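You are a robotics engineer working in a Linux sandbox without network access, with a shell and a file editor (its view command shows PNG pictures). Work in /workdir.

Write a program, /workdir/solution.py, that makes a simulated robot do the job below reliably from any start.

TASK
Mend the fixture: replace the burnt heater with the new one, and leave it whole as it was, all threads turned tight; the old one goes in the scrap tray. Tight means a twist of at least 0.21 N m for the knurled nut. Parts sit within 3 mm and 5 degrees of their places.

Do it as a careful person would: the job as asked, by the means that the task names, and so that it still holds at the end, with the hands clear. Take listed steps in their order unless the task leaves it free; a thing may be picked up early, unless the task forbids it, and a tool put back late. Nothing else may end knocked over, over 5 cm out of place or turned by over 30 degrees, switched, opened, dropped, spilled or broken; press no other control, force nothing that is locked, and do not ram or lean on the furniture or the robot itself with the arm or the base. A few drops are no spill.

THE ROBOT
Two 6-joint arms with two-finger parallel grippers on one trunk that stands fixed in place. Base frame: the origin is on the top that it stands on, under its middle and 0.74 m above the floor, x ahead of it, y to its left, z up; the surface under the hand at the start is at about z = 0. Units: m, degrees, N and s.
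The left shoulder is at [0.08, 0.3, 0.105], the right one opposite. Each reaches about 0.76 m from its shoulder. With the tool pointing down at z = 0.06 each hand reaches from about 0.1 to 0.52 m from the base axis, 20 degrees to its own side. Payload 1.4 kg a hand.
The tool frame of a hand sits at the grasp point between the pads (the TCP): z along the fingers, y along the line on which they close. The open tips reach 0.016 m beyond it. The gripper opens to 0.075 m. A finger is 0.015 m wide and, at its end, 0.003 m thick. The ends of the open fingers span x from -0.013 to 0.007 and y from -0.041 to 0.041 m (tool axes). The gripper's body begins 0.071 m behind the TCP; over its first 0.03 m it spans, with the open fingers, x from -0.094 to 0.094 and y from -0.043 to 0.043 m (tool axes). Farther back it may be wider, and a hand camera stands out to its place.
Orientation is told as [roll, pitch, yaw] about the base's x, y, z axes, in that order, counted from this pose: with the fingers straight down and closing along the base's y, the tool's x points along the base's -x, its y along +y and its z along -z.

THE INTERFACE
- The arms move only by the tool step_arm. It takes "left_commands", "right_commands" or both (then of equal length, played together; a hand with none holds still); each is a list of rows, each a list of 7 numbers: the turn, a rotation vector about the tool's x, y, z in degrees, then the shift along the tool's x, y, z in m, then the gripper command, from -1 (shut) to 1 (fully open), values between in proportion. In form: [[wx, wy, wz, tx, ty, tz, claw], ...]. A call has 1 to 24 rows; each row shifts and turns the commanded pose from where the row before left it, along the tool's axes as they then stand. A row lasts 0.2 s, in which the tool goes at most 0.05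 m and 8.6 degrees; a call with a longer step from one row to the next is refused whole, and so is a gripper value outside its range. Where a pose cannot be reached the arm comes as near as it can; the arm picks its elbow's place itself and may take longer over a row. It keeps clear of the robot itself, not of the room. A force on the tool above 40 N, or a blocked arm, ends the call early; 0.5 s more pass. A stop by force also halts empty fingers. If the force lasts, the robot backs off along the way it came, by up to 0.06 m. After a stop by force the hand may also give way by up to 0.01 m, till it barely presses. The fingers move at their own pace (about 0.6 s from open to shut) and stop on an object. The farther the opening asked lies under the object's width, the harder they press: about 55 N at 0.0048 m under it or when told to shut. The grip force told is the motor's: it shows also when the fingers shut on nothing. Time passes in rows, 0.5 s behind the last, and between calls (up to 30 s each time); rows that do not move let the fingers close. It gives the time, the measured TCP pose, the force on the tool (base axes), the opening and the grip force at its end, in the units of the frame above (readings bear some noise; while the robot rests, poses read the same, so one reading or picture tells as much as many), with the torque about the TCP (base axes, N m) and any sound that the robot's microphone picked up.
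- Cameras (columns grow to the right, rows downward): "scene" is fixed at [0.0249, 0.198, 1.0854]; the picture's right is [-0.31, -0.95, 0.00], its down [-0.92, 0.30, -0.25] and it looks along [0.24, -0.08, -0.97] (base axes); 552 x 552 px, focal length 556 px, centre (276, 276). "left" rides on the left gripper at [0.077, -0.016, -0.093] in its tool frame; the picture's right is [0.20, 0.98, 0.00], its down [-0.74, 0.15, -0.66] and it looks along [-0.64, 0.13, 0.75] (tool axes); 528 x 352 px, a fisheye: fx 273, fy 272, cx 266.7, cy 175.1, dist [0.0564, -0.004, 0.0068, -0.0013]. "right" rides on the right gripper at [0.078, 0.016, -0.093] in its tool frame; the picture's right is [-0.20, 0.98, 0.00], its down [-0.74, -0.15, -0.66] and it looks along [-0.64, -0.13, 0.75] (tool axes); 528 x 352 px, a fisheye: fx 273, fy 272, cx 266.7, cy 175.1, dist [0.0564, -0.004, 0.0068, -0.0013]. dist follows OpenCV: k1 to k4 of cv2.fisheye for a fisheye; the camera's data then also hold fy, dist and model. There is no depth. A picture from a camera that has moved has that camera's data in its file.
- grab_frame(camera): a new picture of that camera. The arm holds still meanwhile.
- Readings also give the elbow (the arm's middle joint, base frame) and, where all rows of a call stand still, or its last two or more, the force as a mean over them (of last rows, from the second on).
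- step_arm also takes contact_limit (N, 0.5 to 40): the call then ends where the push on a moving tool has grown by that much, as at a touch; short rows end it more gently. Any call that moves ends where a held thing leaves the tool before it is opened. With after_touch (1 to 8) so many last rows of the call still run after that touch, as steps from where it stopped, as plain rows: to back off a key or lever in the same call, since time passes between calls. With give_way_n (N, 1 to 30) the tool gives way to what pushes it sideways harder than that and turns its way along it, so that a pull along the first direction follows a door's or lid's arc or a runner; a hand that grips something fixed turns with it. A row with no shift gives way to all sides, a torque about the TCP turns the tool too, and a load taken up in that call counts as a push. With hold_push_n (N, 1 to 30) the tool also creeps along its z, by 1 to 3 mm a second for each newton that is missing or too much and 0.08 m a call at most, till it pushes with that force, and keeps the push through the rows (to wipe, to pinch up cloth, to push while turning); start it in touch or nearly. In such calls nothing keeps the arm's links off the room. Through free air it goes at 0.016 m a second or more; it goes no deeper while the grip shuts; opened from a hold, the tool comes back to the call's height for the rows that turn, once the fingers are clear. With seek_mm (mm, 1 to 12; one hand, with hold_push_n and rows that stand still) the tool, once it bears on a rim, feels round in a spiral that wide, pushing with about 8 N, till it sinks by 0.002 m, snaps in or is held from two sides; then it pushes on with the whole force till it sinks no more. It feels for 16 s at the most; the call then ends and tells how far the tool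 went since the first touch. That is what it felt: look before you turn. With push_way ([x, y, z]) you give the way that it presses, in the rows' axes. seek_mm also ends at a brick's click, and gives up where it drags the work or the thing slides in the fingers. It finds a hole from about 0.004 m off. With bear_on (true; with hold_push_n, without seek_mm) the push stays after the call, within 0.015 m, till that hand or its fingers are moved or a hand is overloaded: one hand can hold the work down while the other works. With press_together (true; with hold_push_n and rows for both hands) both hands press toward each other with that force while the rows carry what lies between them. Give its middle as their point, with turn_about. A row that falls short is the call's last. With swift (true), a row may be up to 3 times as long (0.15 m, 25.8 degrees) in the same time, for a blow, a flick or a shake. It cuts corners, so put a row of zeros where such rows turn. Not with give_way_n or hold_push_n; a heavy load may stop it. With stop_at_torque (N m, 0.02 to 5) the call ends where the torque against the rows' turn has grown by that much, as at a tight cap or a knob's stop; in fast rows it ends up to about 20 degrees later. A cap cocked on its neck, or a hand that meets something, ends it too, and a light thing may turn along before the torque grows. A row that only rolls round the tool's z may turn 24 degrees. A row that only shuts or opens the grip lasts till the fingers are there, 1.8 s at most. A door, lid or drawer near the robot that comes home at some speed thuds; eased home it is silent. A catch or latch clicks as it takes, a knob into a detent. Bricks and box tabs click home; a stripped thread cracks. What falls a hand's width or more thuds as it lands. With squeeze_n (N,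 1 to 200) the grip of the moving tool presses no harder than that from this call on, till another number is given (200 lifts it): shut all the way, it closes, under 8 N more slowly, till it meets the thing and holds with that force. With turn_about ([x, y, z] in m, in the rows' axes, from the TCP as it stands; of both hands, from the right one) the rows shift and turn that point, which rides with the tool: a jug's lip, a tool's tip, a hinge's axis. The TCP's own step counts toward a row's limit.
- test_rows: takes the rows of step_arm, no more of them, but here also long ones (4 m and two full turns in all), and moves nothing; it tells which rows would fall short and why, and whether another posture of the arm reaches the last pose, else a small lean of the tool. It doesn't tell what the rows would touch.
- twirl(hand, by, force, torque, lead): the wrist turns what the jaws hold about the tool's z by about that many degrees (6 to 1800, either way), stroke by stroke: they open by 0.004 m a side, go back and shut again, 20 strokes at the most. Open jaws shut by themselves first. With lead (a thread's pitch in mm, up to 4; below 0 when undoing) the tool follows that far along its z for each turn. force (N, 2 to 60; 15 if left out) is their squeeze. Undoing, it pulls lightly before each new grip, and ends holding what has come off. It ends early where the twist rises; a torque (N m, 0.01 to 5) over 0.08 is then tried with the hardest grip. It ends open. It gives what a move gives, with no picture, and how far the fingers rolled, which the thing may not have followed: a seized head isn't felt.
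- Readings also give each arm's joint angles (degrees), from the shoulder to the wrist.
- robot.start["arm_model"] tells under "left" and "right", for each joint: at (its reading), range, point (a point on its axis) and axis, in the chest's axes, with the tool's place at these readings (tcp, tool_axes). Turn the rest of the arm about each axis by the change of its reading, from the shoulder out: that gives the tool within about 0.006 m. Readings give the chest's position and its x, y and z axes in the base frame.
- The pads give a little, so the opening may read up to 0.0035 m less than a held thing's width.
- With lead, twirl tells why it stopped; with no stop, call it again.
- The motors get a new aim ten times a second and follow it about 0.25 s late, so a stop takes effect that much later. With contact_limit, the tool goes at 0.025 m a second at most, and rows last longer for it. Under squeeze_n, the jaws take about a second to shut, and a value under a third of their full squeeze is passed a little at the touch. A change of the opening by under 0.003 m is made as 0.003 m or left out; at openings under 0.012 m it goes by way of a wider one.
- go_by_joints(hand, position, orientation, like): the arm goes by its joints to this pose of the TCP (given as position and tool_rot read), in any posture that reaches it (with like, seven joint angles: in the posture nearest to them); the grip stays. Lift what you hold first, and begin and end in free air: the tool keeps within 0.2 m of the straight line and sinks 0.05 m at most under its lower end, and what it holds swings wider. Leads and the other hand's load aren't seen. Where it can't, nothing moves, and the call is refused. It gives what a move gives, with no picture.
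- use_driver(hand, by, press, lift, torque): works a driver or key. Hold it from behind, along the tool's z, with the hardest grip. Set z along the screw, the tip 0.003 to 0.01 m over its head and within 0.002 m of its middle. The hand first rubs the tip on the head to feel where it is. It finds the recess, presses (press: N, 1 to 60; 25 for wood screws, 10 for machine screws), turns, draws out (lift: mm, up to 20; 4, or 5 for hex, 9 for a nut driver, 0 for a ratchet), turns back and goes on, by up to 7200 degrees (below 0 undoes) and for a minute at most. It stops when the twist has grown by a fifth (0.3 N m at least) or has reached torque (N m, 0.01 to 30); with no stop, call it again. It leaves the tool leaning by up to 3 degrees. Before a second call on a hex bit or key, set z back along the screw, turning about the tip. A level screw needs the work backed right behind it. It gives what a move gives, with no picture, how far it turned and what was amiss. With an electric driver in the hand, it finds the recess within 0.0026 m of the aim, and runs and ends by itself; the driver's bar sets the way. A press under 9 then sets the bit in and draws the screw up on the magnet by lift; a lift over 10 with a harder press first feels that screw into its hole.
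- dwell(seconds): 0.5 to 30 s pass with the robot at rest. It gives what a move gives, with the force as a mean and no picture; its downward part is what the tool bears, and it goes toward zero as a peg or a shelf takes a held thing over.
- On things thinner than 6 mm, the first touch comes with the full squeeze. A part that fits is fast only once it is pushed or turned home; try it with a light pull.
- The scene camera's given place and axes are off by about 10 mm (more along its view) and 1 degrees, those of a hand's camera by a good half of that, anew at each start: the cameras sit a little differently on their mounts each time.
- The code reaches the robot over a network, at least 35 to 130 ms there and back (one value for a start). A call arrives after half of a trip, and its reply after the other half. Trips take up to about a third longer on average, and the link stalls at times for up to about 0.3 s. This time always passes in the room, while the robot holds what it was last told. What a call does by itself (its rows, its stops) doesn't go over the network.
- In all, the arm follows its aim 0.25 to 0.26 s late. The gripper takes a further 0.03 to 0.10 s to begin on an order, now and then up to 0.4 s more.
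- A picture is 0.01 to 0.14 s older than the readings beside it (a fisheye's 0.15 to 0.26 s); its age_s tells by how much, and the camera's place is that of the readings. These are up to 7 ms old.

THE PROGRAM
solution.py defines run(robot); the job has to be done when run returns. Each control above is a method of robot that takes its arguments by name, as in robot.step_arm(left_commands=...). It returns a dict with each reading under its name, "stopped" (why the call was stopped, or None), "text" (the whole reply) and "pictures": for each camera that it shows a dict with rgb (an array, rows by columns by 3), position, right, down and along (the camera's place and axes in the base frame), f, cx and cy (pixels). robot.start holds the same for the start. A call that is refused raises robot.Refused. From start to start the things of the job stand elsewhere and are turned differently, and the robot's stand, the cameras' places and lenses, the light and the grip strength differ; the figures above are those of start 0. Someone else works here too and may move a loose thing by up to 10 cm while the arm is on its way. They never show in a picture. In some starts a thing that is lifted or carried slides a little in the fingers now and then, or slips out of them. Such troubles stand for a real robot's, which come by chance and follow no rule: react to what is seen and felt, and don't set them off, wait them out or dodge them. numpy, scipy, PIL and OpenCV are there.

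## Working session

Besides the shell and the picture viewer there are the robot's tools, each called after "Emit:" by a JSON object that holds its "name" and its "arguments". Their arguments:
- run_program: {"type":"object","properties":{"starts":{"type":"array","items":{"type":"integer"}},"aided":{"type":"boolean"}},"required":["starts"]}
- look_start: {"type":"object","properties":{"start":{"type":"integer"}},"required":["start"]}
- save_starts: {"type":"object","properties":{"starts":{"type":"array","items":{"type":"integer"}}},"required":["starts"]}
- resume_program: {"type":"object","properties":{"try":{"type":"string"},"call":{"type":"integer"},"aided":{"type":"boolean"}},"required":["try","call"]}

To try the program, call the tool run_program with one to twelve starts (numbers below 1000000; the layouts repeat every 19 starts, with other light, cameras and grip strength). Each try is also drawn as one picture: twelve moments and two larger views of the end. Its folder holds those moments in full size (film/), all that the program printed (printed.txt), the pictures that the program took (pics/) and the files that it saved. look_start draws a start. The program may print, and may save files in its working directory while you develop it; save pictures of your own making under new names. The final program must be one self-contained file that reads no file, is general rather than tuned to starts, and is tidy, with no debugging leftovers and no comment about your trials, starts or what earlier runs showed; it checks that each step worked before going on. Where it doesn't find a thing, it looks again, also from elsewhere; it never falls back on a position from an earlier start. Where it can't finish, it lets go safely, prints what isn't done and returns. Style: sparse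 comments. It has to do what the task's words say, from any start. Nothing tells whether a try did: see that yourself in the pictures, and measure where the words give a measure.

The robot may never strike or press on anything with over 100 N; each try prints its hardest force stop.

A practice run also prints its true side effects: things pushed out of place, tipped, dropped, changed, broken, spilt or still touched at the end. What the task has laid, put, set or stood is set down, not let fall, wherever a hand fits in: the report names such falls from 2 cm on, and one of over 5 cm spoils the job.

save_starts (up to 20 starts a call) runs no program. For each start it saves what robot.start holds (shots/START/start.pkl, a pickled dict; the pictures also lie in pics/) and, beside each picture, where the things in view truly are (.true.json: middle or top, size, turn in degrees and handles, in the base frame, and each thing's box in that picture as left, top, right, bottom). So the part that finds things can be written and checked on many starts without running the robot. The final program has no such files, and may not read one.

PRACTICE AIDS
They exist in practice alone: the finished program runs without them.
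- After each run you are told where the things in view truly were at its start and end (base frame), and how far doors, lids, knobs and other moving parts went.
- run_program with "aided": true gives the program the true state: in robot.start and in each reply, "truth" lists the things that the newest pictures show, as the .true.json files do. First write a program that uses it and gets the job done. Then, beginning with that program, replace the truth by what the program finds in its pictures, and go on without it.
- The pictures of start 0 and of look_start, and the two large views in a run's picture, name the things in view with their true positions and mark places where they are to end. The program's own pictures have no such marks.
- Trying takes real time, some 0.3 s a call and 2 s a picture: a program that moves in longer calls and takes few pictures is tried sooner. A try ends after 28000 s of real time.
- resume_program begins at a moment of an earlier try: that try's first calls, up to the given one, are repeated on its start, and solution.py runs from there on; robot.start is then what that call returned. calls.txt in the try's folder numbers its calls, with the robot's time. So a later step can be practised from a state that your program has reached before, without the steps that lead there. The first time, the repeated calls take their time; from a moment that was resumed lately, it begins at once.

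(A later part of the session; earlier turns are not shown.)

```bash
cd /workdir && cat src/job.py
```

```text
# Handling parts

NEAR = 0.03
GUESSES = np.array([[0, 0], [0, 0], [1.7, 0], [-1.7, 0], [0, 1.2], [0, -1.2], [3.4, 0], [-3.4, 0]]) * MM


class Handler(Cell):
    def reaches(self, arm, place, height):
        bearing, distance, z, _ = arm.polar(place)
        return distance < REACH and arm.lean(arm.upright(bearing, distance, z + height, 45 * DEG)) < 1.5 * DEG

    def server(self, part):
        """The arm that works at a part's seat."""
        main, seat = self.nearest(self.fixture.pose), self.fixture.pose @ part.seat
        return main if main.polar(seat)[1] < 0.39 else self.nearest(seat)

    def plan_grasp(self, arm, part):
        """The part's pose in the tool's frame for the easiest grasp; long parts are best taken as before."""
        place = self.pose_of(part)
        self.chart(self.fixture if part in self.seated else part)
        scores = []
        for twist in part.twists:
            hold = inv(pose(UP * part.grasp, yaw=twist) @ FLIP)
            tool = place @ inv(hold)
            score = self.room.ease(arm, tool[None, :3, 3], yaw_of(tool), part.size[1] + 0.02)[0]
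            if part.hold is not None and part.period > np.pi / 2 and norm(turn_of(inv(hold) @ part.hold)) < 1:
                score += 0.015
            scores.append((score - 0.01 * (arm.lean(raised(tool, NEAR)) / DEG - 1).clip(0) if score > -np.inf else score, hold))
        score, hold = max(scores, key=lambda item: item[0])
        if score == -np.inf:
            if part in self.standing:
                self.hunt([part])
            raise Mishap(f"the {part.name} is out of reach")
        return hold

    def approach(self, arm, part, hold=None):
        """Brings the open fingers round a part, and tells how they will hold it."""
        def goal(back=0):
            return self.pose_of(part) @ pose(UP * back) @ inv(hold)

        if not arm.ready:
            self.sight_in(arm)
        if hold is None:
            hold = self.plan_grasp(arm, part)
        arm.opening = WIDEST
        self.travel(arm, goal())
        self.sight(arm, part)
        arm.move(goal(NEAR))
        self.sight(arm, part)
        arm.grip(part.size[1] + 0.017)
        arm.settle(goal(NEAR), MM)
        arm.move(goal(), 0.008)
        self.sight(arm, part)
        arm.settle(goal(), 0.7 * MM)
        return hold

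    def close(self, arm, part):
        arm.grip(0)
        if not arm.holds(part):
            raise Mishap(f"the fingers missed the {part.name}")

    def lift(self, arm, part, hold):
        """Takes a gripped part off its seat or the table."""
        entry = part.entry if part in self.seated else 0
        (self.seated if part in self.seated else self.standing).remove(part)
        arm.load, part.hold, part.first_hold, part.fitted = part, hold, None, False
        start = arm.tool()
        arm.move(raised(start, entry + 0.012), 0.005, free=False)
        arm.move(raised(start, entry + 0.02), 0.005)
        self.look(arm)

    def pick(self, arm, part, hold=None):
        hold = self.approach(arm, part, hold)
        self.close(arm, part)
        arm.relax()
        self.lift(arm, part, pose(apply(inv(arm.tool()), self.pose_of(part)[:3, 3]) * [1, 0, 1], hold[:3, :3]))

    def fetch(self, arm, part):
        """Gets a part into this hand, by way of the table if only the other one reaches it."""
        for _ in range(4):
            if arm.load is part:
                return
            if self.other(arm).load is part:
                self.park(self.other(arm), True)
            elif part in self.seated:
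                self.take(self.server(part), part)
            else:
                self.take(arm if self.reaches(arm, part.pose, part.grasp + NEAR) else self.nearest(part.pose), part)
        raise Mishap(f"the {part.name} doesn't get to the {arm.name} hand")

    def let_go(self, arm, place=None):
        part = arm.load
        arm.relax()
        arm.load = None
        if place is None:
            self.seated.append(part)
            part.fitted = True
        else:
            self.stand(part, place)
        arm.grip(part.size[1] + 0.015)
        arm.move(raised(arm.tool(), NEAR), 0.008)
        arm.grip(WIDEST)

    def set_down(self, arm, place):
        """Lowers the load till it stands at a place."""
        part = arm.load
        self.travel(arm, place @ inv(part.hold))
        arm.move(raised(place @ inv(part.hold), NEAR))
        self.look(arm)
        goal = place @ inv(part.hold)
        arm.move(raised(goal, 0.008), 0.008)
        arm.settle(raised(goal, 0.008), 1.5 * MM)
        for depth in np.arange(4, 17, 3) * MM:
            arm.move(raised(goal, -depth), 0.004, free=False)
            if arm.tool()[2, 3] > goal[2, 3] - depth + 2.5 * MM:
                break
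        landed = arm.tool() @ part.hold
        if landed[2, 3] > place[2, 3] + 0.008:
            self.room.block(place[:3, 3])
            raise Mishap(f"something lies under the {part.name}")
        self.let_go(arm, pose([*landed[:2, 3], place[2, 3]], yaw=yaw_of(landed)))
        self.sight(arm, part)

    def park(self, arm, shared=False):
        part = arm.load
        self.review()
        self.chart()
        for tool in self.room.spots(arm, part, self.other(arm), shared):
            if arm.lean(raised(tool, NEAR)) < DEG:
                twist = yaw_of(FLIP @ part.hold)
                return self.set_down(arm, pose([*tool[:2, 3], 0], yaw=yaw_of(tool) + twist))
        raise Trouble(f"there is no room to put the {part.name} down")

    def tumbled(self, arm, part):
        """Checks by its pattern how the held part lies."""
        if part.patches:
            sight = self.in_hand(arm, self.look(arm))
            options = list(itertools.product(part.guises(), part.twists))
            scores = [livery(sight, guise, inv(arm.mount) @ part.hold @ pose(yaw=twist)) for guise, twist in options]
            if max(scores) > max(0.7, scores[0] + 0.3):
                guise, twist = options[np.argmax(scores)]
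                part.lay(guise.lie)
                part.hold = part.first_hold = part.hold @ pose(yaw=twist)
        return part.lie > 0

    def fetch_upright(self, arm, part):
        """A tumbled heater is turned back by quarters: gripped aslant from one side, it is set down from the other."""
        for _ in range(7):
            self.fetch(arm, part)
            if part.hold[2, 2] < -0.9 and not self.tumbled(arm, part):
                return
            self.review()
            self.chart()
            spot = self.room.leaning_spot(arm, part)
            twist = min(0, np.pi, key=lambda twist: abs(arm.polar(spot @ pose(yaw=twist) @ inv(part.hold))[3]))
            self.set_down(arm, spot @ pose(yaw=twist))
            if part.lie:
                self.pick(arm, part, inv(leaning(part, -np.pi / 4) @ pose(yaw=twist)))
                part.roll_back()
        raise Trouble(f"the {part.name} doesn't get upright")

    def insert(self, arm):
        """Lowers the load into its seat, or a nut onto its stud."""
        part = arm.load
        twists = part.twists
        rolls = [arm.polar(self.fixture.pose @ part.seat @ pose(yaw=twist) @ inv(part.hold))[3] for twist in twists]
        if part in self.nuts:
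            twist = twists[np.argmin(np.abs(np.array(rolls) - 95 * DEG))]
        else:
            twist = 0 if part.period > np.pi / 2 and abs(rolls[0]) < 108 * DEG else twists[np.argmin(np.abs(rolls))]
        part.sits = part.seat = part.seat @ pose(yaw=twist)
        offset = np.zeros(3)

        def goal(height):
            return pose(offset + UP * height) @ self.fixture.pose @ part.seat @ inv(part.hold)

        def height():
            return (inv(self.fixture.pose @ part.seat) @ arm.tool() @ part.hold)[2, 3]

        weight = (1, 1, 0.3, 0.02, 0.02, 0.02 + 0.3 * part.size[0])
        self.travel(arm, goal(0))
        self.look(arm)
        arm.settle(at_height(goal(0), TRAVEL), MM, weight)
        for guess in GUESSES:
            arm.move(goal(part.entry + 0.014), 0.012)
            self.look(arm)
            offset = arm.tool()[:3, :2] @ guess
            arm.move(goal(part.entry + 0.004), 0.005)
            arm.settle(goal(part.entry + 0.004), weight=weight)
            self.look(arm)
            arm.settle(goal(part.entry + 0.004), weight=weight)
            drag = np.zeros(3)
            for _ in range(4):
                arm.move(pose(drag) @ goal(part.entry - 0.006), 0.003, free=False)
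                if height() < part.entry - 1.8 * MM:
                    if part in self.nuts:
                        return
                    arm.move(pose(drag / 2) @ goal(-0.005), 0.003, free=False)
                    if height() < 0.004:
                        return
                drag += (goal(0) - arm.tool())[:3, 3] * [1.2, 1.2, 0]
            arm.move(goal(part.entry + 0.008), 0.004, free=False)
        self.park(arm)
        raise Mishap(f"the {part.name} doesn't go in")

    def recover(self):
        """Gets the working hand clear after a mishap, and finds what it has lost."""
        for arm in self.arms:
            if arm.out:
                arm.grip(0 if arm.load else max(arm.opening, arm.gap + 0.015))
                lost = arm.load if arm.load and not arm.holds(arm.load) else None
                if lost:
                    fall = arm.tool() @ lost.hold
                    arm.load = None
                    self.stand(lost, pose([*fall[:2, 3], 0], yaw=yaw_of(fall)), 40, 30)
                self.rise(arm)
                if lost:
                    arm.grip(WIDEST)
                    if norm((fall - self.fixture.pose @ lost.seat)[:2, 3]) > 0.05 or not self.perched(arm, lost):
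                        self.hunt([lost])


# The job

LEAD = 1.25 * MM / (2 * np.pi)
THREAD = 7.4 * MM
STROKE = 114 * DEG
TIGHT = 0.4


class Job(Handler):
    def over(self, nut):
        return raised(self.pose_of(nut), nut.grasp)

    def regrip(self, arm, nut, roll, look):
        """Takes a new hold on a nut at one end of the wrist's stroke; tells the wrist's own friction."""
        arm.grip(nut.size[1] + 0.015)
        arm.roll(self.over(nut), roll)
        friction = abs(arm.twist)
        if look:
            self.sight(arm, nut)
        arm.settle(arm.upright(*arm.polar(self.over(nut))[:3], roll), 1.2 * MM)
        self.close(arm, nut)
        return friction

    def spin(self, arm, nut, roll, bias):
        """Turns the gripped nut, following its thread with a light pull or push."""
        start = arm.polar(arm.tool())[3]
        arm.roll(raised(self.over(nut), bias), roll, (roll - start) * LEAD, free=False)
        nut.sits = raised(nut.sits, (arm.polar(arm.tool())[3] - start) * LEAD)

    def caught(self, arm):
        """Tells by a light pull whether the gripped nut is on its thread; if so, the pull is let go."""
        aim, z = arm.aim, arm.tool()[2, 3]
        arm.move(raised(arm.tool(), 0.014), 0.004, free=False)
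        if arm.tool()[2, 3] - z > 0.005:
            return False
        arm.send([aim])
        return True

    def take(self, arm, part):
        (self.unscrew if part in self.nuts and part in self.seated else self.pick)(arm, part)

    def unscrew(self, arm, nut):
        self.approach(arm, nut)
        for stroke in range(20):
            self.regrip(arm, nut, -STROKE, stroke % 3 == 0)
            hold = pose(UP * (arm.tool()[2, 3] - nut.sits[2, 3])) @ FLIP
            self.spin(arm, nut, STROKE, 0)
            nut.sits = raised(nut.seat, min(nut.rise(), THREAD))
            if nut.rise() > THREAD / 2 and not self.caught(arm):
                return self.lift(arm, nut, hold)
        raise Trouble("a nut doesn't come off")

    def start_thread(self, arm, nut):
        self.insert(arm)
        nut.sits = raised(nut.seat, THREAD)
        start = arm.polar(arm.tool())[3]
        arm.roll(at_height(self.fixture.pose @ nut.seat, arm.tool()[2, 3] - 0.003), -STROKE, -MM, free=False)
        if not self.caught(arm):
            raise Mishap("the nut's thread hasn't caught")
        nut.sits = raised(nut.seat, THREAD - (start + STROKE) * LEAD)
        self.let_go(arm)

    def run_down(self, arm, nut):
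        """Turns a nut till it is tight. The bar rocks on the heat sink, so the first one only goes to its place."""
        alone = any(other not in self.seated for other in self.nuts)
        self.approach(arm, nut)
        for stroke in range(18):
            friction, roll = self.regrip(arm, nut, STROKE, stroke % 3 == 0), STROKE
            while roll > 5 * DEG - STROKE:
                slack = nut.rise() if alone else sum(other.rise() for other in self.nuts) - 0.6 * MM
                roll = max(roll - max(slack / LEAD, 15 * DEG), -STROKE)
                self.spin(arm, nut, roll, -MM if slack > 0.5 * MM else 0)
                if arm.twist > friction + TIGHT or nut.rise() < (0.1 * MM if alone else -3 * MM):
                    tight = arm.twist > friction + TIGHT
                    arm.relax()
                    arm.grip(nut.size[1] + 0.015)
                    arm.move(raised(arm.tool(), NEAR), 0.008)
                    return tight or alone
        return False

    def take_off(self, part):
        arm = self.server(part)
        if part in self.seated:
            self.take(arm, part)
        if arm.load:
            self.park(arm)

    def scrapped(self, part):
        return part in self.standing and (np.abs(apply(inv(self.tray.pose), part.pose[:3, 3])) < self.tray.size / 2 - 0.015)[:2].all()

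    def scrap(self, part):
        arm = self.server(part)
        if not self.reaches(arm, self.tray.pose, part.grasp + 2 * NEAR):
            arm = self.nearest(self.tray.pose)
        if not self.scrapped(part):
            self.fetch(arm, part)
            self.travel(arm, arm.upright(*arm.polar(self.tray.pose)[:3], 0))
            self.sight(arm, self.tray)
            options = [raised(self.tray.pose, TRAY_FLOOR) @ pose(yaw=k * np.pi / 2) for k in range(4)]
            self.set_down(arm, min(options, key=lambda option: abs(arm.polar(option @ inv(part.hold))[3])))
        self.travel(arm, arm.upright(*arm.polar(self.tray.pose)[:3], 0))
        self.sight(arm, self.tray)
        self.sight(arm, part)
        if not self.scrapped(part):
            raise Mishap(f"the {part.name} isn't in the tray")

    def confirm(self, arm, part):
        """Checks that a part sits in its place; one look is enough unless it leaves a doubt."""
        fit = self.check_seat(arm, part)
        if fit.found > 0.2 and part.at_home(fit.view):
            return
        if not self.perched(arm, part):
            self.seated.remove(part)
            self.stand(part, at_height(self.fixture.pose @ part.seat, 0), 40, 30)
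            self.hunt([part])
        elif part.at_home(part.sits):
            part.sits, part.fitted = part.seat, True
            return
        raise Mishap(f"the {part.name} doesn't sit right")

    def put_in(self, part):
        arm = self.server(part)
        if part not in self.seated or not part.fitted:
            self.fetch_upright(arm, part)
            self.insert(arm)
            self.let_go(arm)
        self.confirm(arm, part)

    def screw_on(self, nut):
        arm = self.server(nut)
        if not nut.fitted:
            self.fetch(arm, nut)
            self.start_thread(arm, nut)
        if not self.run_down(arm, nut):
            raise Trouble("a nut doesn't get tight")
        if nut.rise() > 3 * MM:
            self.unscrew(arm, nut)
            raise Mishap("the nut jams on its thread")
        self.confirm(arm, nut)

    def steps(self):
        return [
            ("find the things", self.survey),
            *((f"take off the {part.name}", self.take_off, part) for part in (*self.nuts, self.bar, self.sink)),
            ("scrap the burnt heater", self.scrap, self.old),
            *((f"put in the {part.name}", self.put_in, part) for part in (self.new, self.sink, self.bar)),
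            *(("screw on a nut", self.screw_on, nut) for nut in self.nuts),
            ("tighten the first nut", self.screw_on, self.nuts[0]),
            ("clear the hands", self.retire),
        ]

    def retire(self):
        for arm in self.arms:
            if arm.load:
                self.park(arm)
            self.withdraw(arm)

    def persist(self, action, *parts):
        for attempt in range(8):
            try:
                if attempt:
                    self.recover()
                return action(*parts)
            except Mishap as mishap:
                print("Trying again:", mishap)
        raise Trouble("too many mishaps")
```

```bash
cd /workdir && cat src/cell.py src/find.py src/parts.py
```

```text
# Seeing and going

TABLE = lattice(np.arange(0.02, 0.52, 0.004), np.arange(-0.72, 0.72, 0.004), [0])


class Cell:
    """The arms and cameras, and what they know of the things."""

    def __init__(self, robot):
        self.arms, self.scene = [Arm(robot, "left"), Arm(robot, "right")], Overview(robot)
        self.belief, self.room = Belief(), Room()
        self.fixture, self.tray = make_fixture(), make_tray()
        self.nuts, self.bar, self.sink = [make_nut(post) for post in POSTS], make_bar(), make_sink()
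        self.old, self.new = Heater("burnt heater", True), Heater("new heater", False)
        self.seated, self.standing = [self.old, self.sink, self.bar, *self.nuts], []
        self.belief.reset(self.scene, SCENE_SPREAD)
        for arm in self.arms:
            self.belief.reset(arm, ARM_SPREAD)

    def other(self, arm):
        return self.arms[arm is self.arms[0]]

    def nearest(self, place):
        return min(self.arms, key=lambda arm: norm(arm.base - place[:2, 3]))

    def pose_of(self, part):
        return self.fixture.pose @ part.sits if part in self.seated else part.pose

    def shape_of(self, thing, without=None):
        parts = self.seated if thing is self.fixture else []
        return sum((part.shape.moved(part.sits) for part in parts if part is not without), thing.shape)

    def stand(self, thing, place, shift=4, angle=3):
        thing.pose = place
        self.belief.reset(thing, [shift * MM, shift * MM, angle * DEG])
        if thing not in self.standing:
            self.standing.append(thing)

    def screen(self, eye, thing):
        """What may hide a thing, in the camera's frame."""
        others = [other for other in self.standing if other not in (thing, self.tray)]
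        bulk = sum((self.shape_of(other, thing).bulk().moved(other.pose) for other in others), Shape()).moved(inv(eye.camera()))
        if eye in self.arms:
            bulk += fingers(eye.gap, eye.mount[1, 3]).bulk(MM).moved(inv(eye.mount))
            if eye.load not in (None, thing):
                bulk += eye.load.shape.bulk(2 * MM).moved(inv(eye.mount) @ eye.load.hold)
        return bulk

    def observe(self, eye, picture, thing):
        """Corrects the belief by a thing, if that shows about where it should."""
        guess, slack, _ = self.belief.expect(eye, thing)
        sight = Sight(picture, self.shape_of(thing), self.screen(eye, thing))
        fit = match([sight], guess, slack)
        if thing is self.fixture:
            seen = fit.found > 0.38 and fit.length > 60
        else:
            solid = picture.shows("bare", apply(fit.view, thing.core)).mean() < 0.07
            seen = fit.found > 0.24 and fit.length > 15 and solid and tint(sight, thing, fit.view) > 0.4
        if seen:
            self.belief.update(eye, thing, fit)
            thing.sure = True
        return seen

    def haunts(self, thing):
        """Where to look: a thing that has moved stands near its last place, on table that was bare before."""
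        free = np.ones(len(TABLE), bool)
        if thing.sure:
            distance = norm(TABLE - thing.pose[:3, 3], axis=1)
            free = (distance < thing.size[1]) | (distance < 0.25) & self.room.seen_bare(TABLE)
        for other in self.standing:
            if other not in (thing, self.tray):
                free &= (np.abs(apply(inv(other.pose), TABLE)) > other.size / 2 + 0.008)[:, :2].any(1)
        return TABLE[free]

    def possible(self, thing, place):
        """Whether a place is near enough to an arm, and not that of another part."""
        others = [other for other in self.standing if other is not thing and self.tray not in (other, thing)]
        return norm(place[:2, 3] - self.nearest(place).base) < 0.5 and all(norm((other.pose - place)[:2, 3]) > 0.025 for other in others)

    def discover(self, eye, picture, thing):
        screen, spots = self.screen(eye, thing), self.haunts(thing)
        finds = [(*search(Sight(picture, self.shape_of(guise), screen), eye.camera(), guise, spots), guise) for guise in thing.guises()]
        like, place, fit, guise = max(finds, key=lambda find: find[0])
        if like < (0.38 if eye is self.scene else 0.44) or not self.possible(thing, place):
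            return False
        if guise is not thing:
            thing.lay(guise.lie)
        twist = 0 if thing.pose is None or thing.lie else yaw_of(thing.pose) - yaw_of(place)
        twist = pose(yaw=twist - wrap(twist, thing.period) if thing.period else twist)
        if thing is not self.fixture or thing.pose is None:
            self.stand(thing, place @ twist, 100, 20)
        guess, slack, _ = self.belief.expect(eye, thing)
        self.belief.update(eye, thing, Fit([Sight(picture, self.shape_of(thing), screen)], guess, slack, fit.view @ twist, (2, 2)))
        thing.sure |= thing is self.fixture
        return True

    def look(self, arm):
        self.belief.age(arm)
        picture = arm.grab()
        if arm.load:
            self.check_hold(arm, picture)
        picture.anchored = self.fixture in self.standing and self.observe(arm, picture, self.fixture)
        if picture.anchored or arm.ready:
            self.room.carve(picture, arm.camera())
        return picture

    def in_hand(self, arm, picture):
        return Sight(picture, arm.load.shape, fingers(arm.gap, arm.mount[1, 3]).bulk(MM).moved(inv(arm.mount)))

    def check_hold(self, arm, picture):
        """Measures how the load sits between the fingers, where it may slide down and swivel."""
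        part = arm.load
        if not arm.holds(part):
            raise Mishap(f"the {part.name} isn't held")
        hold, play = (part.hold, 2) if part.first_hold is None else (part.first_hold, 0.6)
        lever = rigid_sway(-UP * part.grasp) @ np.kron(np.eye(2), hold[:3, :3].T)
        slacks = [spread((play, 0.3, slide), (0.4, swivel if part.period else 0.7, 0.4)) for slide, swivel in ((0.8, 1), (6, 4))]
        fit = likeliest([self.in_hand(arm, picture)], [(inv(arm.mount) @ hold, lever @ slack @ lever.T) for slack in slacks], 0.05)
        if fit.found > 0.3:
            part.hold = arm.mount @ fit.view
            if part.first_hold is None:
                part.first_hold = part.hold

    def on_fixture(self, arm, picture, part):
        """A sight of a part, in the fixture's frame."""
        return Sight(picture, part.shape, self.screen(arm, part), inv(arm.camera()) @ self.fixture.pose)

    def check_seat(self, arm, part):
        """Fits a part about where it should sit on the fixture."""
        tilt = 1 if part.period else 0.05
        options = [(part.sits, spread(1, 0.7 * tilt)), (part.sits, spread((2, 2, 5), 3 * tilt))]
        return likeliest([self.on_fixture(arm, self.look(arm), part)], options, 0.15)

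    def perched(self, arm, part):
        """Looks from three sides whether a fallen part lies on the fixture, and how."""
        sights, over = [], arm.polar(self.fixture.pose @ part.seat)
        for roll in (0, 70, -70):
            self.travel(arm, arm.upright(over[0], np.clip(over[1], 0.19, 0.33), TRAVEL, roll * DEG))
            sights.append(self.on_fixture(arm, self.look(arm), part))
        fit = rummage(sights, part, part.seat)
        clear = fit.view[2, 3] > part.seat[2, 3] - 0.012 and fit.view[2, 2] > 0.8
        if not clear or fit.found < 0.3 or fit.length < 50 or np.mean([tint(sight, part, fit.view) for sight in sights]) < 0.6:
            return False
        if part in self.standing:
            self.standing.remove(part)
            self.seated.append(part)
        part.sits, part.fitted = fit.view, False
        return True

    def sight(self, arm, thing):
        """Looks at a thing; a loose one that has been moved is looked for."""
        picture = self.look(arm)
        if thing in self.seated:
            if not picture.anchored and self.belief.vagueness(arm, self.fixture) > 3.5 * MM:
                raise Mishap("the fixture doesn't show")
            return
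        self.belief.doubt(thing, 2, 2)
        if not self.observe(arm, picture, thing):
            if not self.discover(arm, picture, thing):
                self.hunt([thing])
            raise Mishap(f"the {thing.name} wasn't where expected")

    def lookouts(self, last):
        """Pictures from one place after another, beginning over a thing's last place."""
        known = next((place for place in (last, self.fixture.pose) if place is not None), np.eye(4))
        first = self.nearest(known)
        if last is not None:
            arm = next((arm for arm in self.arms if arm.out and arm.polar(last)[1] < 0.46), first)
            bearing, distance = arm.polar(last)[:2]
            for roll in (0, 90, -90):
                self.travel(arm, arm.upright(bearing, np.clip(distance, 0.19, 0.33), TRAVEL, roll * DEG))
                yield arm, self.look(arm)
        yield self.scene, self.scene.grab()
        for arm in (first, self.other(first)):
            for bearing, roll in ((0, 0), (0, -50), (50, 0), (50, 50)):
                self.travel(arm, arm.upright(bearing * DEG * arm.inward, min(0.22, arm.corridor), TRAVEL, roll * DEG * arm.inward))
                yield arm, self.look(arm)
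                if roll == 0:
                    yield self.scene, self.scene.grab()

    def hunt(self, things):
        for _ in range(2):
            for eye, picture in self.lookouts(things[0].pose):
                things = [thing for thing in things if not self.discover(eye, picture, thing)]
                if not things:
                    return
            for thing in things:
                thing.sure = False
        raise Trouble("can't find the " + " or the ".join(thing.name for thing in things))

    def rise(self, arm):
        tool = arm.tool()
        if tool[2, 3] < TRAVEL - 0.012:
            arm.move(pose([*tool[:2, 3], TRAVEL], yaw=yaw_of(tool)) @ FLIP)

    def withdraw(self, arm):
        if arm.out:
            self.rise(arm)
            arm.swing(arm.upright(0, min(0.24, arm.corridor), TRAVEL, 0))
            arm.out = False

    def travel(self, arm, goal):
        """Goes to stand high over a pose, with the other arm out of the way."""
        self.withdraw(self.other(arm))
        arm.out = True
        self.rise(arm)
        arm.swing(at_height(goal, TRAVEL))

    def sight_in(self, arm):
        """Finds the errors of an arm's camera and joints."""
        for roll in (40, -40, 0):
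            self.travel(arm, arm.upright(10 * DEG * arm.inward, min(0.23, arm.corridor), TRAVEL, roll * DEG * arm.inward))
            if arm.find_mount():
                break
        else:
            raise Trouble(f"the {arm.name} camera doesn't see its fingers")
        views = 0
        for back, roll in ((0.04, 0), (0.03, 55), (0.03, -55), (0.1, 0), (0, 80), (0, -80)):
            bearing, distance = arm.polar(self.fixture.pose)[:2]
            self.travel(arm, arm.upright(bearing, np.clip(distance - back, 0.19, 0.33), TRAVEL, roll * DEG))
            picture = self.look(arm)
            views += picture.anchored or self.discover(arm, picture, self.fixture)
            if views == 3:
                break
        if views < 2:
            raise Trouble(f"the {arm.name} camera doesn't find the fixture")
        arm.ready = True

    def survey(self):
        picture = self.scene.grab()
        if not self.discover(self.scene, picture, self.fixture):
            self.hunt([self.fixture])
        missing = [thing for thing in (self.tray, self.new) if not self.discover(self.scene, picture, thing)]
        self.sight_in(self.nearest(self.fixture.pose))
        self.room.carve(picture, self.scene.camera())
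        if missing:
            self.hunt(missing)

    def review(self):
        picture = self.scene.grab()
        self.observe(self.scene, picture, self.fixture)
        self.room.carve(picture, self.scene.camera())

    def chart(self, *ignored):
        things = [(thing, (self.shape_of(thing), thing.pose)) for thing in self.standing]
        self.room.chart([item for thing, item in things if thing not in ignored], [item for thing, item in things if thing in ignored])
# Finding things


def tint(sight, thing, view):
    """The share of a thing's top in view that has its colour."""
    face = apply(sight.frame @ view, thing.face)
    face = face[sight.picture.inside(sight.picture.project(face)) & (sight.screen.depth(np.eye(4), face) > 1)]
    return (sight.picture.shows(thing.colour, face).sum() + 0.5) / (len(face) + 1)


def livery(sight, thing, view):
    """How well a thing's pattern shows: the least share of any of its colours, on the faces in plain view."""
    shares = [1]
    for colour, points, normals in thing.patches:
        points = apply(view, points)
        distance = norm(points, axis=1)
        facing = -(points * (normals @ view[:3, :3].T)).sum(1) / distance
        plain = facing > np.maximum(0.3, 0.4 * distance / MM / sight.picture.focal[0])
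        points = points[plain & sight.picture.inside(sight.picture.project(points)) & (sight.screen.depth(np.eye(4), points) > 1)]
        shares.append((sight.picture.shows(colour, points).sum() + 1) / (len(points) + 1))
    return min(shares)


def likeness(sight, thing, fit):
    """How far a fit looks like the thing standing on the table, from 0 to 1."""
    picture, pattern = sight.picture, min(1, livery(sight, thing, fit.view) / 0.85) ** 2
    face = picture.shows(thing.colour, apply(fit.view, thing.face)).mean()
    body = np.zeros(picture.size[::-1], np.uint8)
    pixels = picture.project(apply(fit.view, thing.shape.points))
    cv2.fillConvexPoly(body, cv2.convexHull(np.rint(pixels).astype(np.int32)), 1)
    near, far = (cv2.dilate(body, np.ones((n, n), np.uint8)) for n in (5, 11))
    table = (picture.colours["table"] | picture.colours["red"])[far > near].mean() if (far > near).any() else 0
    return fit.found * pattern * min(1, face / 0.7) * min(1, 0.2 + table / 0.6) * min(1, fit.length / 12)


def search(sight, camera, thing, spots):
    """The best (likeness, pose, fit) for a thing at any of the spots."""
    picture, shape, back = sight.picture, sight.shape, inv(camera)
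    spots = spots[picture.shows(thing.colour, apply(back, spots + UP * thing.face[0, 2]))]
    rim = np.flatnonzero(shape.face_a[:, 2] > 0.9)
    rim = rim[shape.points[rim, 2] > 0.7 * thing.face[0, 2]]
    rim = rim[:: max(1, len(rim) // 40)]
    scores, places = [np.zeros(0)], [np.zeros((0, 4))]
    for yaw in np.arange(0, thing.period + 0.001, min(30 * DEG, 0.012 / thing.size[0])):
        R = turn(UP * yaw).T
        share = picture.shows(thing.colour, apply(back, spots[:, None] + thing.face @ R)).mean(1)
        likely = spots[share > 0.45]
        points = apply(back, likely[:, None] + shape.points[rim] @ R)
        scores.append(picture.support(points, shape.steps[rim] @ R @ camera[:3, :3], 3 if picture.dist is None else 9) + 0.3 * share[share > 0.45])
        places.append(np.c_[likely, np.full(len(likely), yaw)])
    scores, places = np.concatenate(scores), np.concatenate(places)
    tilt = 1.2 if picture.dist is None else 3
    slack = np.diag(np.square([4 * MM, 4 * MM, 3 * MM, tilt * DEG, tilt * DEG, min(8 * DEG, 0.007 / thing.size[0])]))
    best = (0, None, None)
    for _ in range(10):
        if not len(scores):
            break
        place = places[scores.argmax()]
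        fit = match([sight], back @ pose(place[:3], yaw=place[3]), slack)
        fit.view = max(fit.view, fit.view @ pose(yaw=np.pi), key=lambda view: livery(sight, thing, view))
        found = camera @ fit.view
        best = max(best, (likeness(sight, thing, fit), pose([*found[:2, 3], 0], yaw=yaw_of(found)), fit), key=lambda x: x[0])
        others = norm(places[:, :3] - place[:3], axis=1) > 0.6 * thing.size[1]
        scores, places = scores[others], places[others]
    return best


def rummage(sights, part, guess):
    """The best fit for a part that lies askew somewhere near a pose."""
    random = np.random.default_rng(0)
    scale = np.sqrt(np.diag(spread((20, 20, 12), (15, 10, 20)) if part.period else spread((1.5, 1.5, 8), 0.2)))
    rim = random.permutation(np.flatnonzero(part.shape.face_a[:, 2] > 0.9))[:50]
    points, steps = np.r_[part.shape.points[rim], part.face], part.shape.steps[rim]

    def score(changes, reach):
        total = -0.002 * np.square(changes / scale).sum(1)
        for picture, _, _, frame in sights:
            places, ways = scatter(frame @ guess, changes, points, steps)
            total += picture.support(places[:, : len(rim)], ways, reach) + 0.3 * picture.shows(part.colour, places[:, len(rim) :]).mean(1)
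        return total

    fits = []
    for _ in range(5):
        draws = random.normal(size=(8000, 6)) * scale
        for reach, noise in ((25, 0.4), (15, 0.25), (15, 0.15), (9, 0.1), (9, 0.06), (5, 0)):
            best = draws[np.argsort(-score(draws, reach))[:20]]
            draws = np.r_[best, np.repeat(best, 50, 0) + random.normal(size=(1000, 6)) * scale * noise]
        fits.append(match(sights, guess @ nudge(best[0]), np.diag(np.square(0.15 * scale))))
    return max(fits, key=lambda fit: fit.found * fit.length**0.5)
# The things, in mm, each with its origin under its middle; x runs along the bar

POSTS, PINS = (-80, 80), (-49, 49)
TRAY_FLOOR = 4 * MM


def hexagon(diameter, x):
    angles = np.arange(6) * np.pi / 3 + np.pi / 6
    return np.c_[np.cos(angles), np.sin(angles)] * diameter / 2 + [x, 0]


def rounded(length, width, radius):
    angles = np.arange(4)[:, None] * np.pi / 2 + np.linspace(np.pi, 1.5 * np.pi, 4)
    middles = oblong(length - 2 * radius, width - 2 * radius)[:, None]
    return (middles + radius * np.stack([np.cos(angles), np.sin(angles)], -1)).reshape(-1, 2)


class Thing:
    """period is the turn after which it looks the same; grasp and entry are heights over its foot:
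    that of the TCP, and that by which it must rise to be clear of its seat."""

    lie, patches = 0, ()

    def __init__(self, name, shape, size, colour, period=180, seat=(0, 0, 0), grasp=0, entry=0):
        self.form(shape, size, colour, period)
        self.name, self.seat, self.grasp, self.entry = name, pose(np.array(seat) * MM), grasp * MM, entry * MM
        self.twists = np.arange(0, 360, period or 15) * DEG
        self.sits, self.fitted = self.seat, True
        self.pose, self.sure = None, False
        self.hold = self.first_hold = None

    def form(self, shape, size, colour, period):
        self.shape, self.size, self.colour, self.period = shape, np.array(size) * MM, colour, period * DEG
        self.face = lattice(np.linspace(-0.32, 0.32, 5), [-0.25, 0, 0.25], [1]) * self.size
        self.core = shape.points[shape.face_a[:, 2] > 0.9] * (1 - np.array([4, 4, 0]) * MM / self.size)

    def guises(self):
        return [self]

    def rise(self):
        return self.sits[2, 3] - self.seat[2, 3]

    def at_home(self, sits):
        shift, spin = np.split(nudge_of(inv(self.seat) @ sits), 2)
        return norm(shift) < 3.5 * MM and norm(spin) < 4.5 * DEG

    def correct(self, change):
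        self.pose = self.pose @ pose([*change[:2], 0], yaw=change[2])


class Heater(Thing):
    """A block on a foot. lie counts the quarter turns by which it has tumbled: after one the foot points along x, after two up."""

    def __init__(self, name, burnt):
        super().__init__(name, Shape(), (1, 1, 1), None, 90, (0, 0, 18), 28, 8)
        self.burnt = burnt
        self.lay(0)

    def lay(self, lie):
        size = (28, 31.8, 31.8) if lie == 1 else (31.8, 31.8, 28)
        self.form(prism(oblong(*size[:2]), 0, size[2]), size, "dark" if self.burnt else ("copper", "any", "white")[lie], 180 if lie == 1 else 90)
        self.lie, self.patches = lie, []
        if not self.burnt:
            T = pose(UP * self.size / 2, turn([0, -lie * np.pi / 2, 0]))
            for colour, end, across, heights in (("pale", -1, [-12, -6, 0, 6, 12], [-11, -7]), ("warm", 1, [-13, 0, 13], [0, 5, 11])):
                side, normals = lattice([15.9], across, heights), [turn(UP * k * np.pi / 2) for k in range(4)]
                rows = [(R @ point, R[:, 0]) for R in normals for point in side]
                rows += [(point, UP * end) for point in lattice([-10, 0, 10], [-10, 0, 10], [14 * end])]
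                points, normals = np.array(rows).transpose(1, 0, 2)
                self.patches.append((colour, apply(T, points * MM), normals @ T[:3, :3].T))
        return self

    def guises(self):
        """Itself, and once it has been lost, the other ways in which it may lie."""
        return [self] + [copy.copy(self).lay(lie) for lie in range(3 - self.burnt) if lie != self.lie and self.pose is not None]

    def roll_back(self):
        """Counts the held heater as tumbled a quarter less, and its hold likewise."""
        middle = pose(UP * self.size / 2, turn([0, -np.pi / 2, 0]))
        self.lay(self.lie - 1)
        self.hold = self.first_hold = self.hold @ middle @ pose(-UP * self.size / 2)


def make_fixture():
    shape = prism(oblong(209.3, 109.1), 0, 11.6, "t") + prism(oblong(60, 60), 11.6, 25.9) + mark(oblong(36.9, 36.9), 25.9)
    for post, pin, clamp in zip(POSTS, PINS, (-112.8, 112.8)):
        shape += prism(hexagon(13.9, post), 11.6, 67.5, "st") + prism(circle(7.7, post), 67.5, 95.7, "st")
        shape += prism(circle(12, pin), 11.6, 44.2, "st") + prism(circle(4.7, pin), 44.2, 57.5, "st")
        shape += prism(oblong(24.6, 20.3, clamp), 0, 15.4, "t") + prism(hexagon(11, clamp * 1.03), 15.4, 20, "t")
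    fixture = Thing("fixture", shape, (250, 110, 109), "blue")
    fixture.face = lattice(np.linspace(-50, 50, 7), [-6, 6], [84.7]) * MM
    return fixture


def make_nut(post):
    shape = prism(circle(29.6), 14.3, 24) + prism(circle(16.3), 0, 14.3, "sb")
    return Thing("nut", shape, (29.6, 29.6, 24), "dark", 0, (post, 0, 85), 22, 10.7)


def make_bar():
    shape = sum((mark(circle(10.3, post), 11) for post in POSTS), prism(oblong(188, 26.1), 0, 11))
    return Thing("load bar", shape, (188, 26.1, 11), "blue", 180, (0, 0, 73.7), 18.5, 22)


def make_sink():
    shape = prism(oblong(111.6, 53.7), 0, 6.1) + prism(oblong(80, 53.7), 6.1, 27, "s")
    shape += Shape([row for x in (-40, 40) for row in line([x, -26.8, 27], [x, 26.8, 27], UP, [np.sign(x), 0, 0])])
    shape = sum((mark(circle(6.8, pin), 6.1) for pin in PINS), shape)
    return Thing("heat sink", shape, (111.6, 53.7, 27), "grey", 180, (0, 0, 46), 25, 11.5)


def make_tray():
    return Thing("tray", prism(rounded(130, 100, 10), 0, 28), (130, 100, 28), "red")
```

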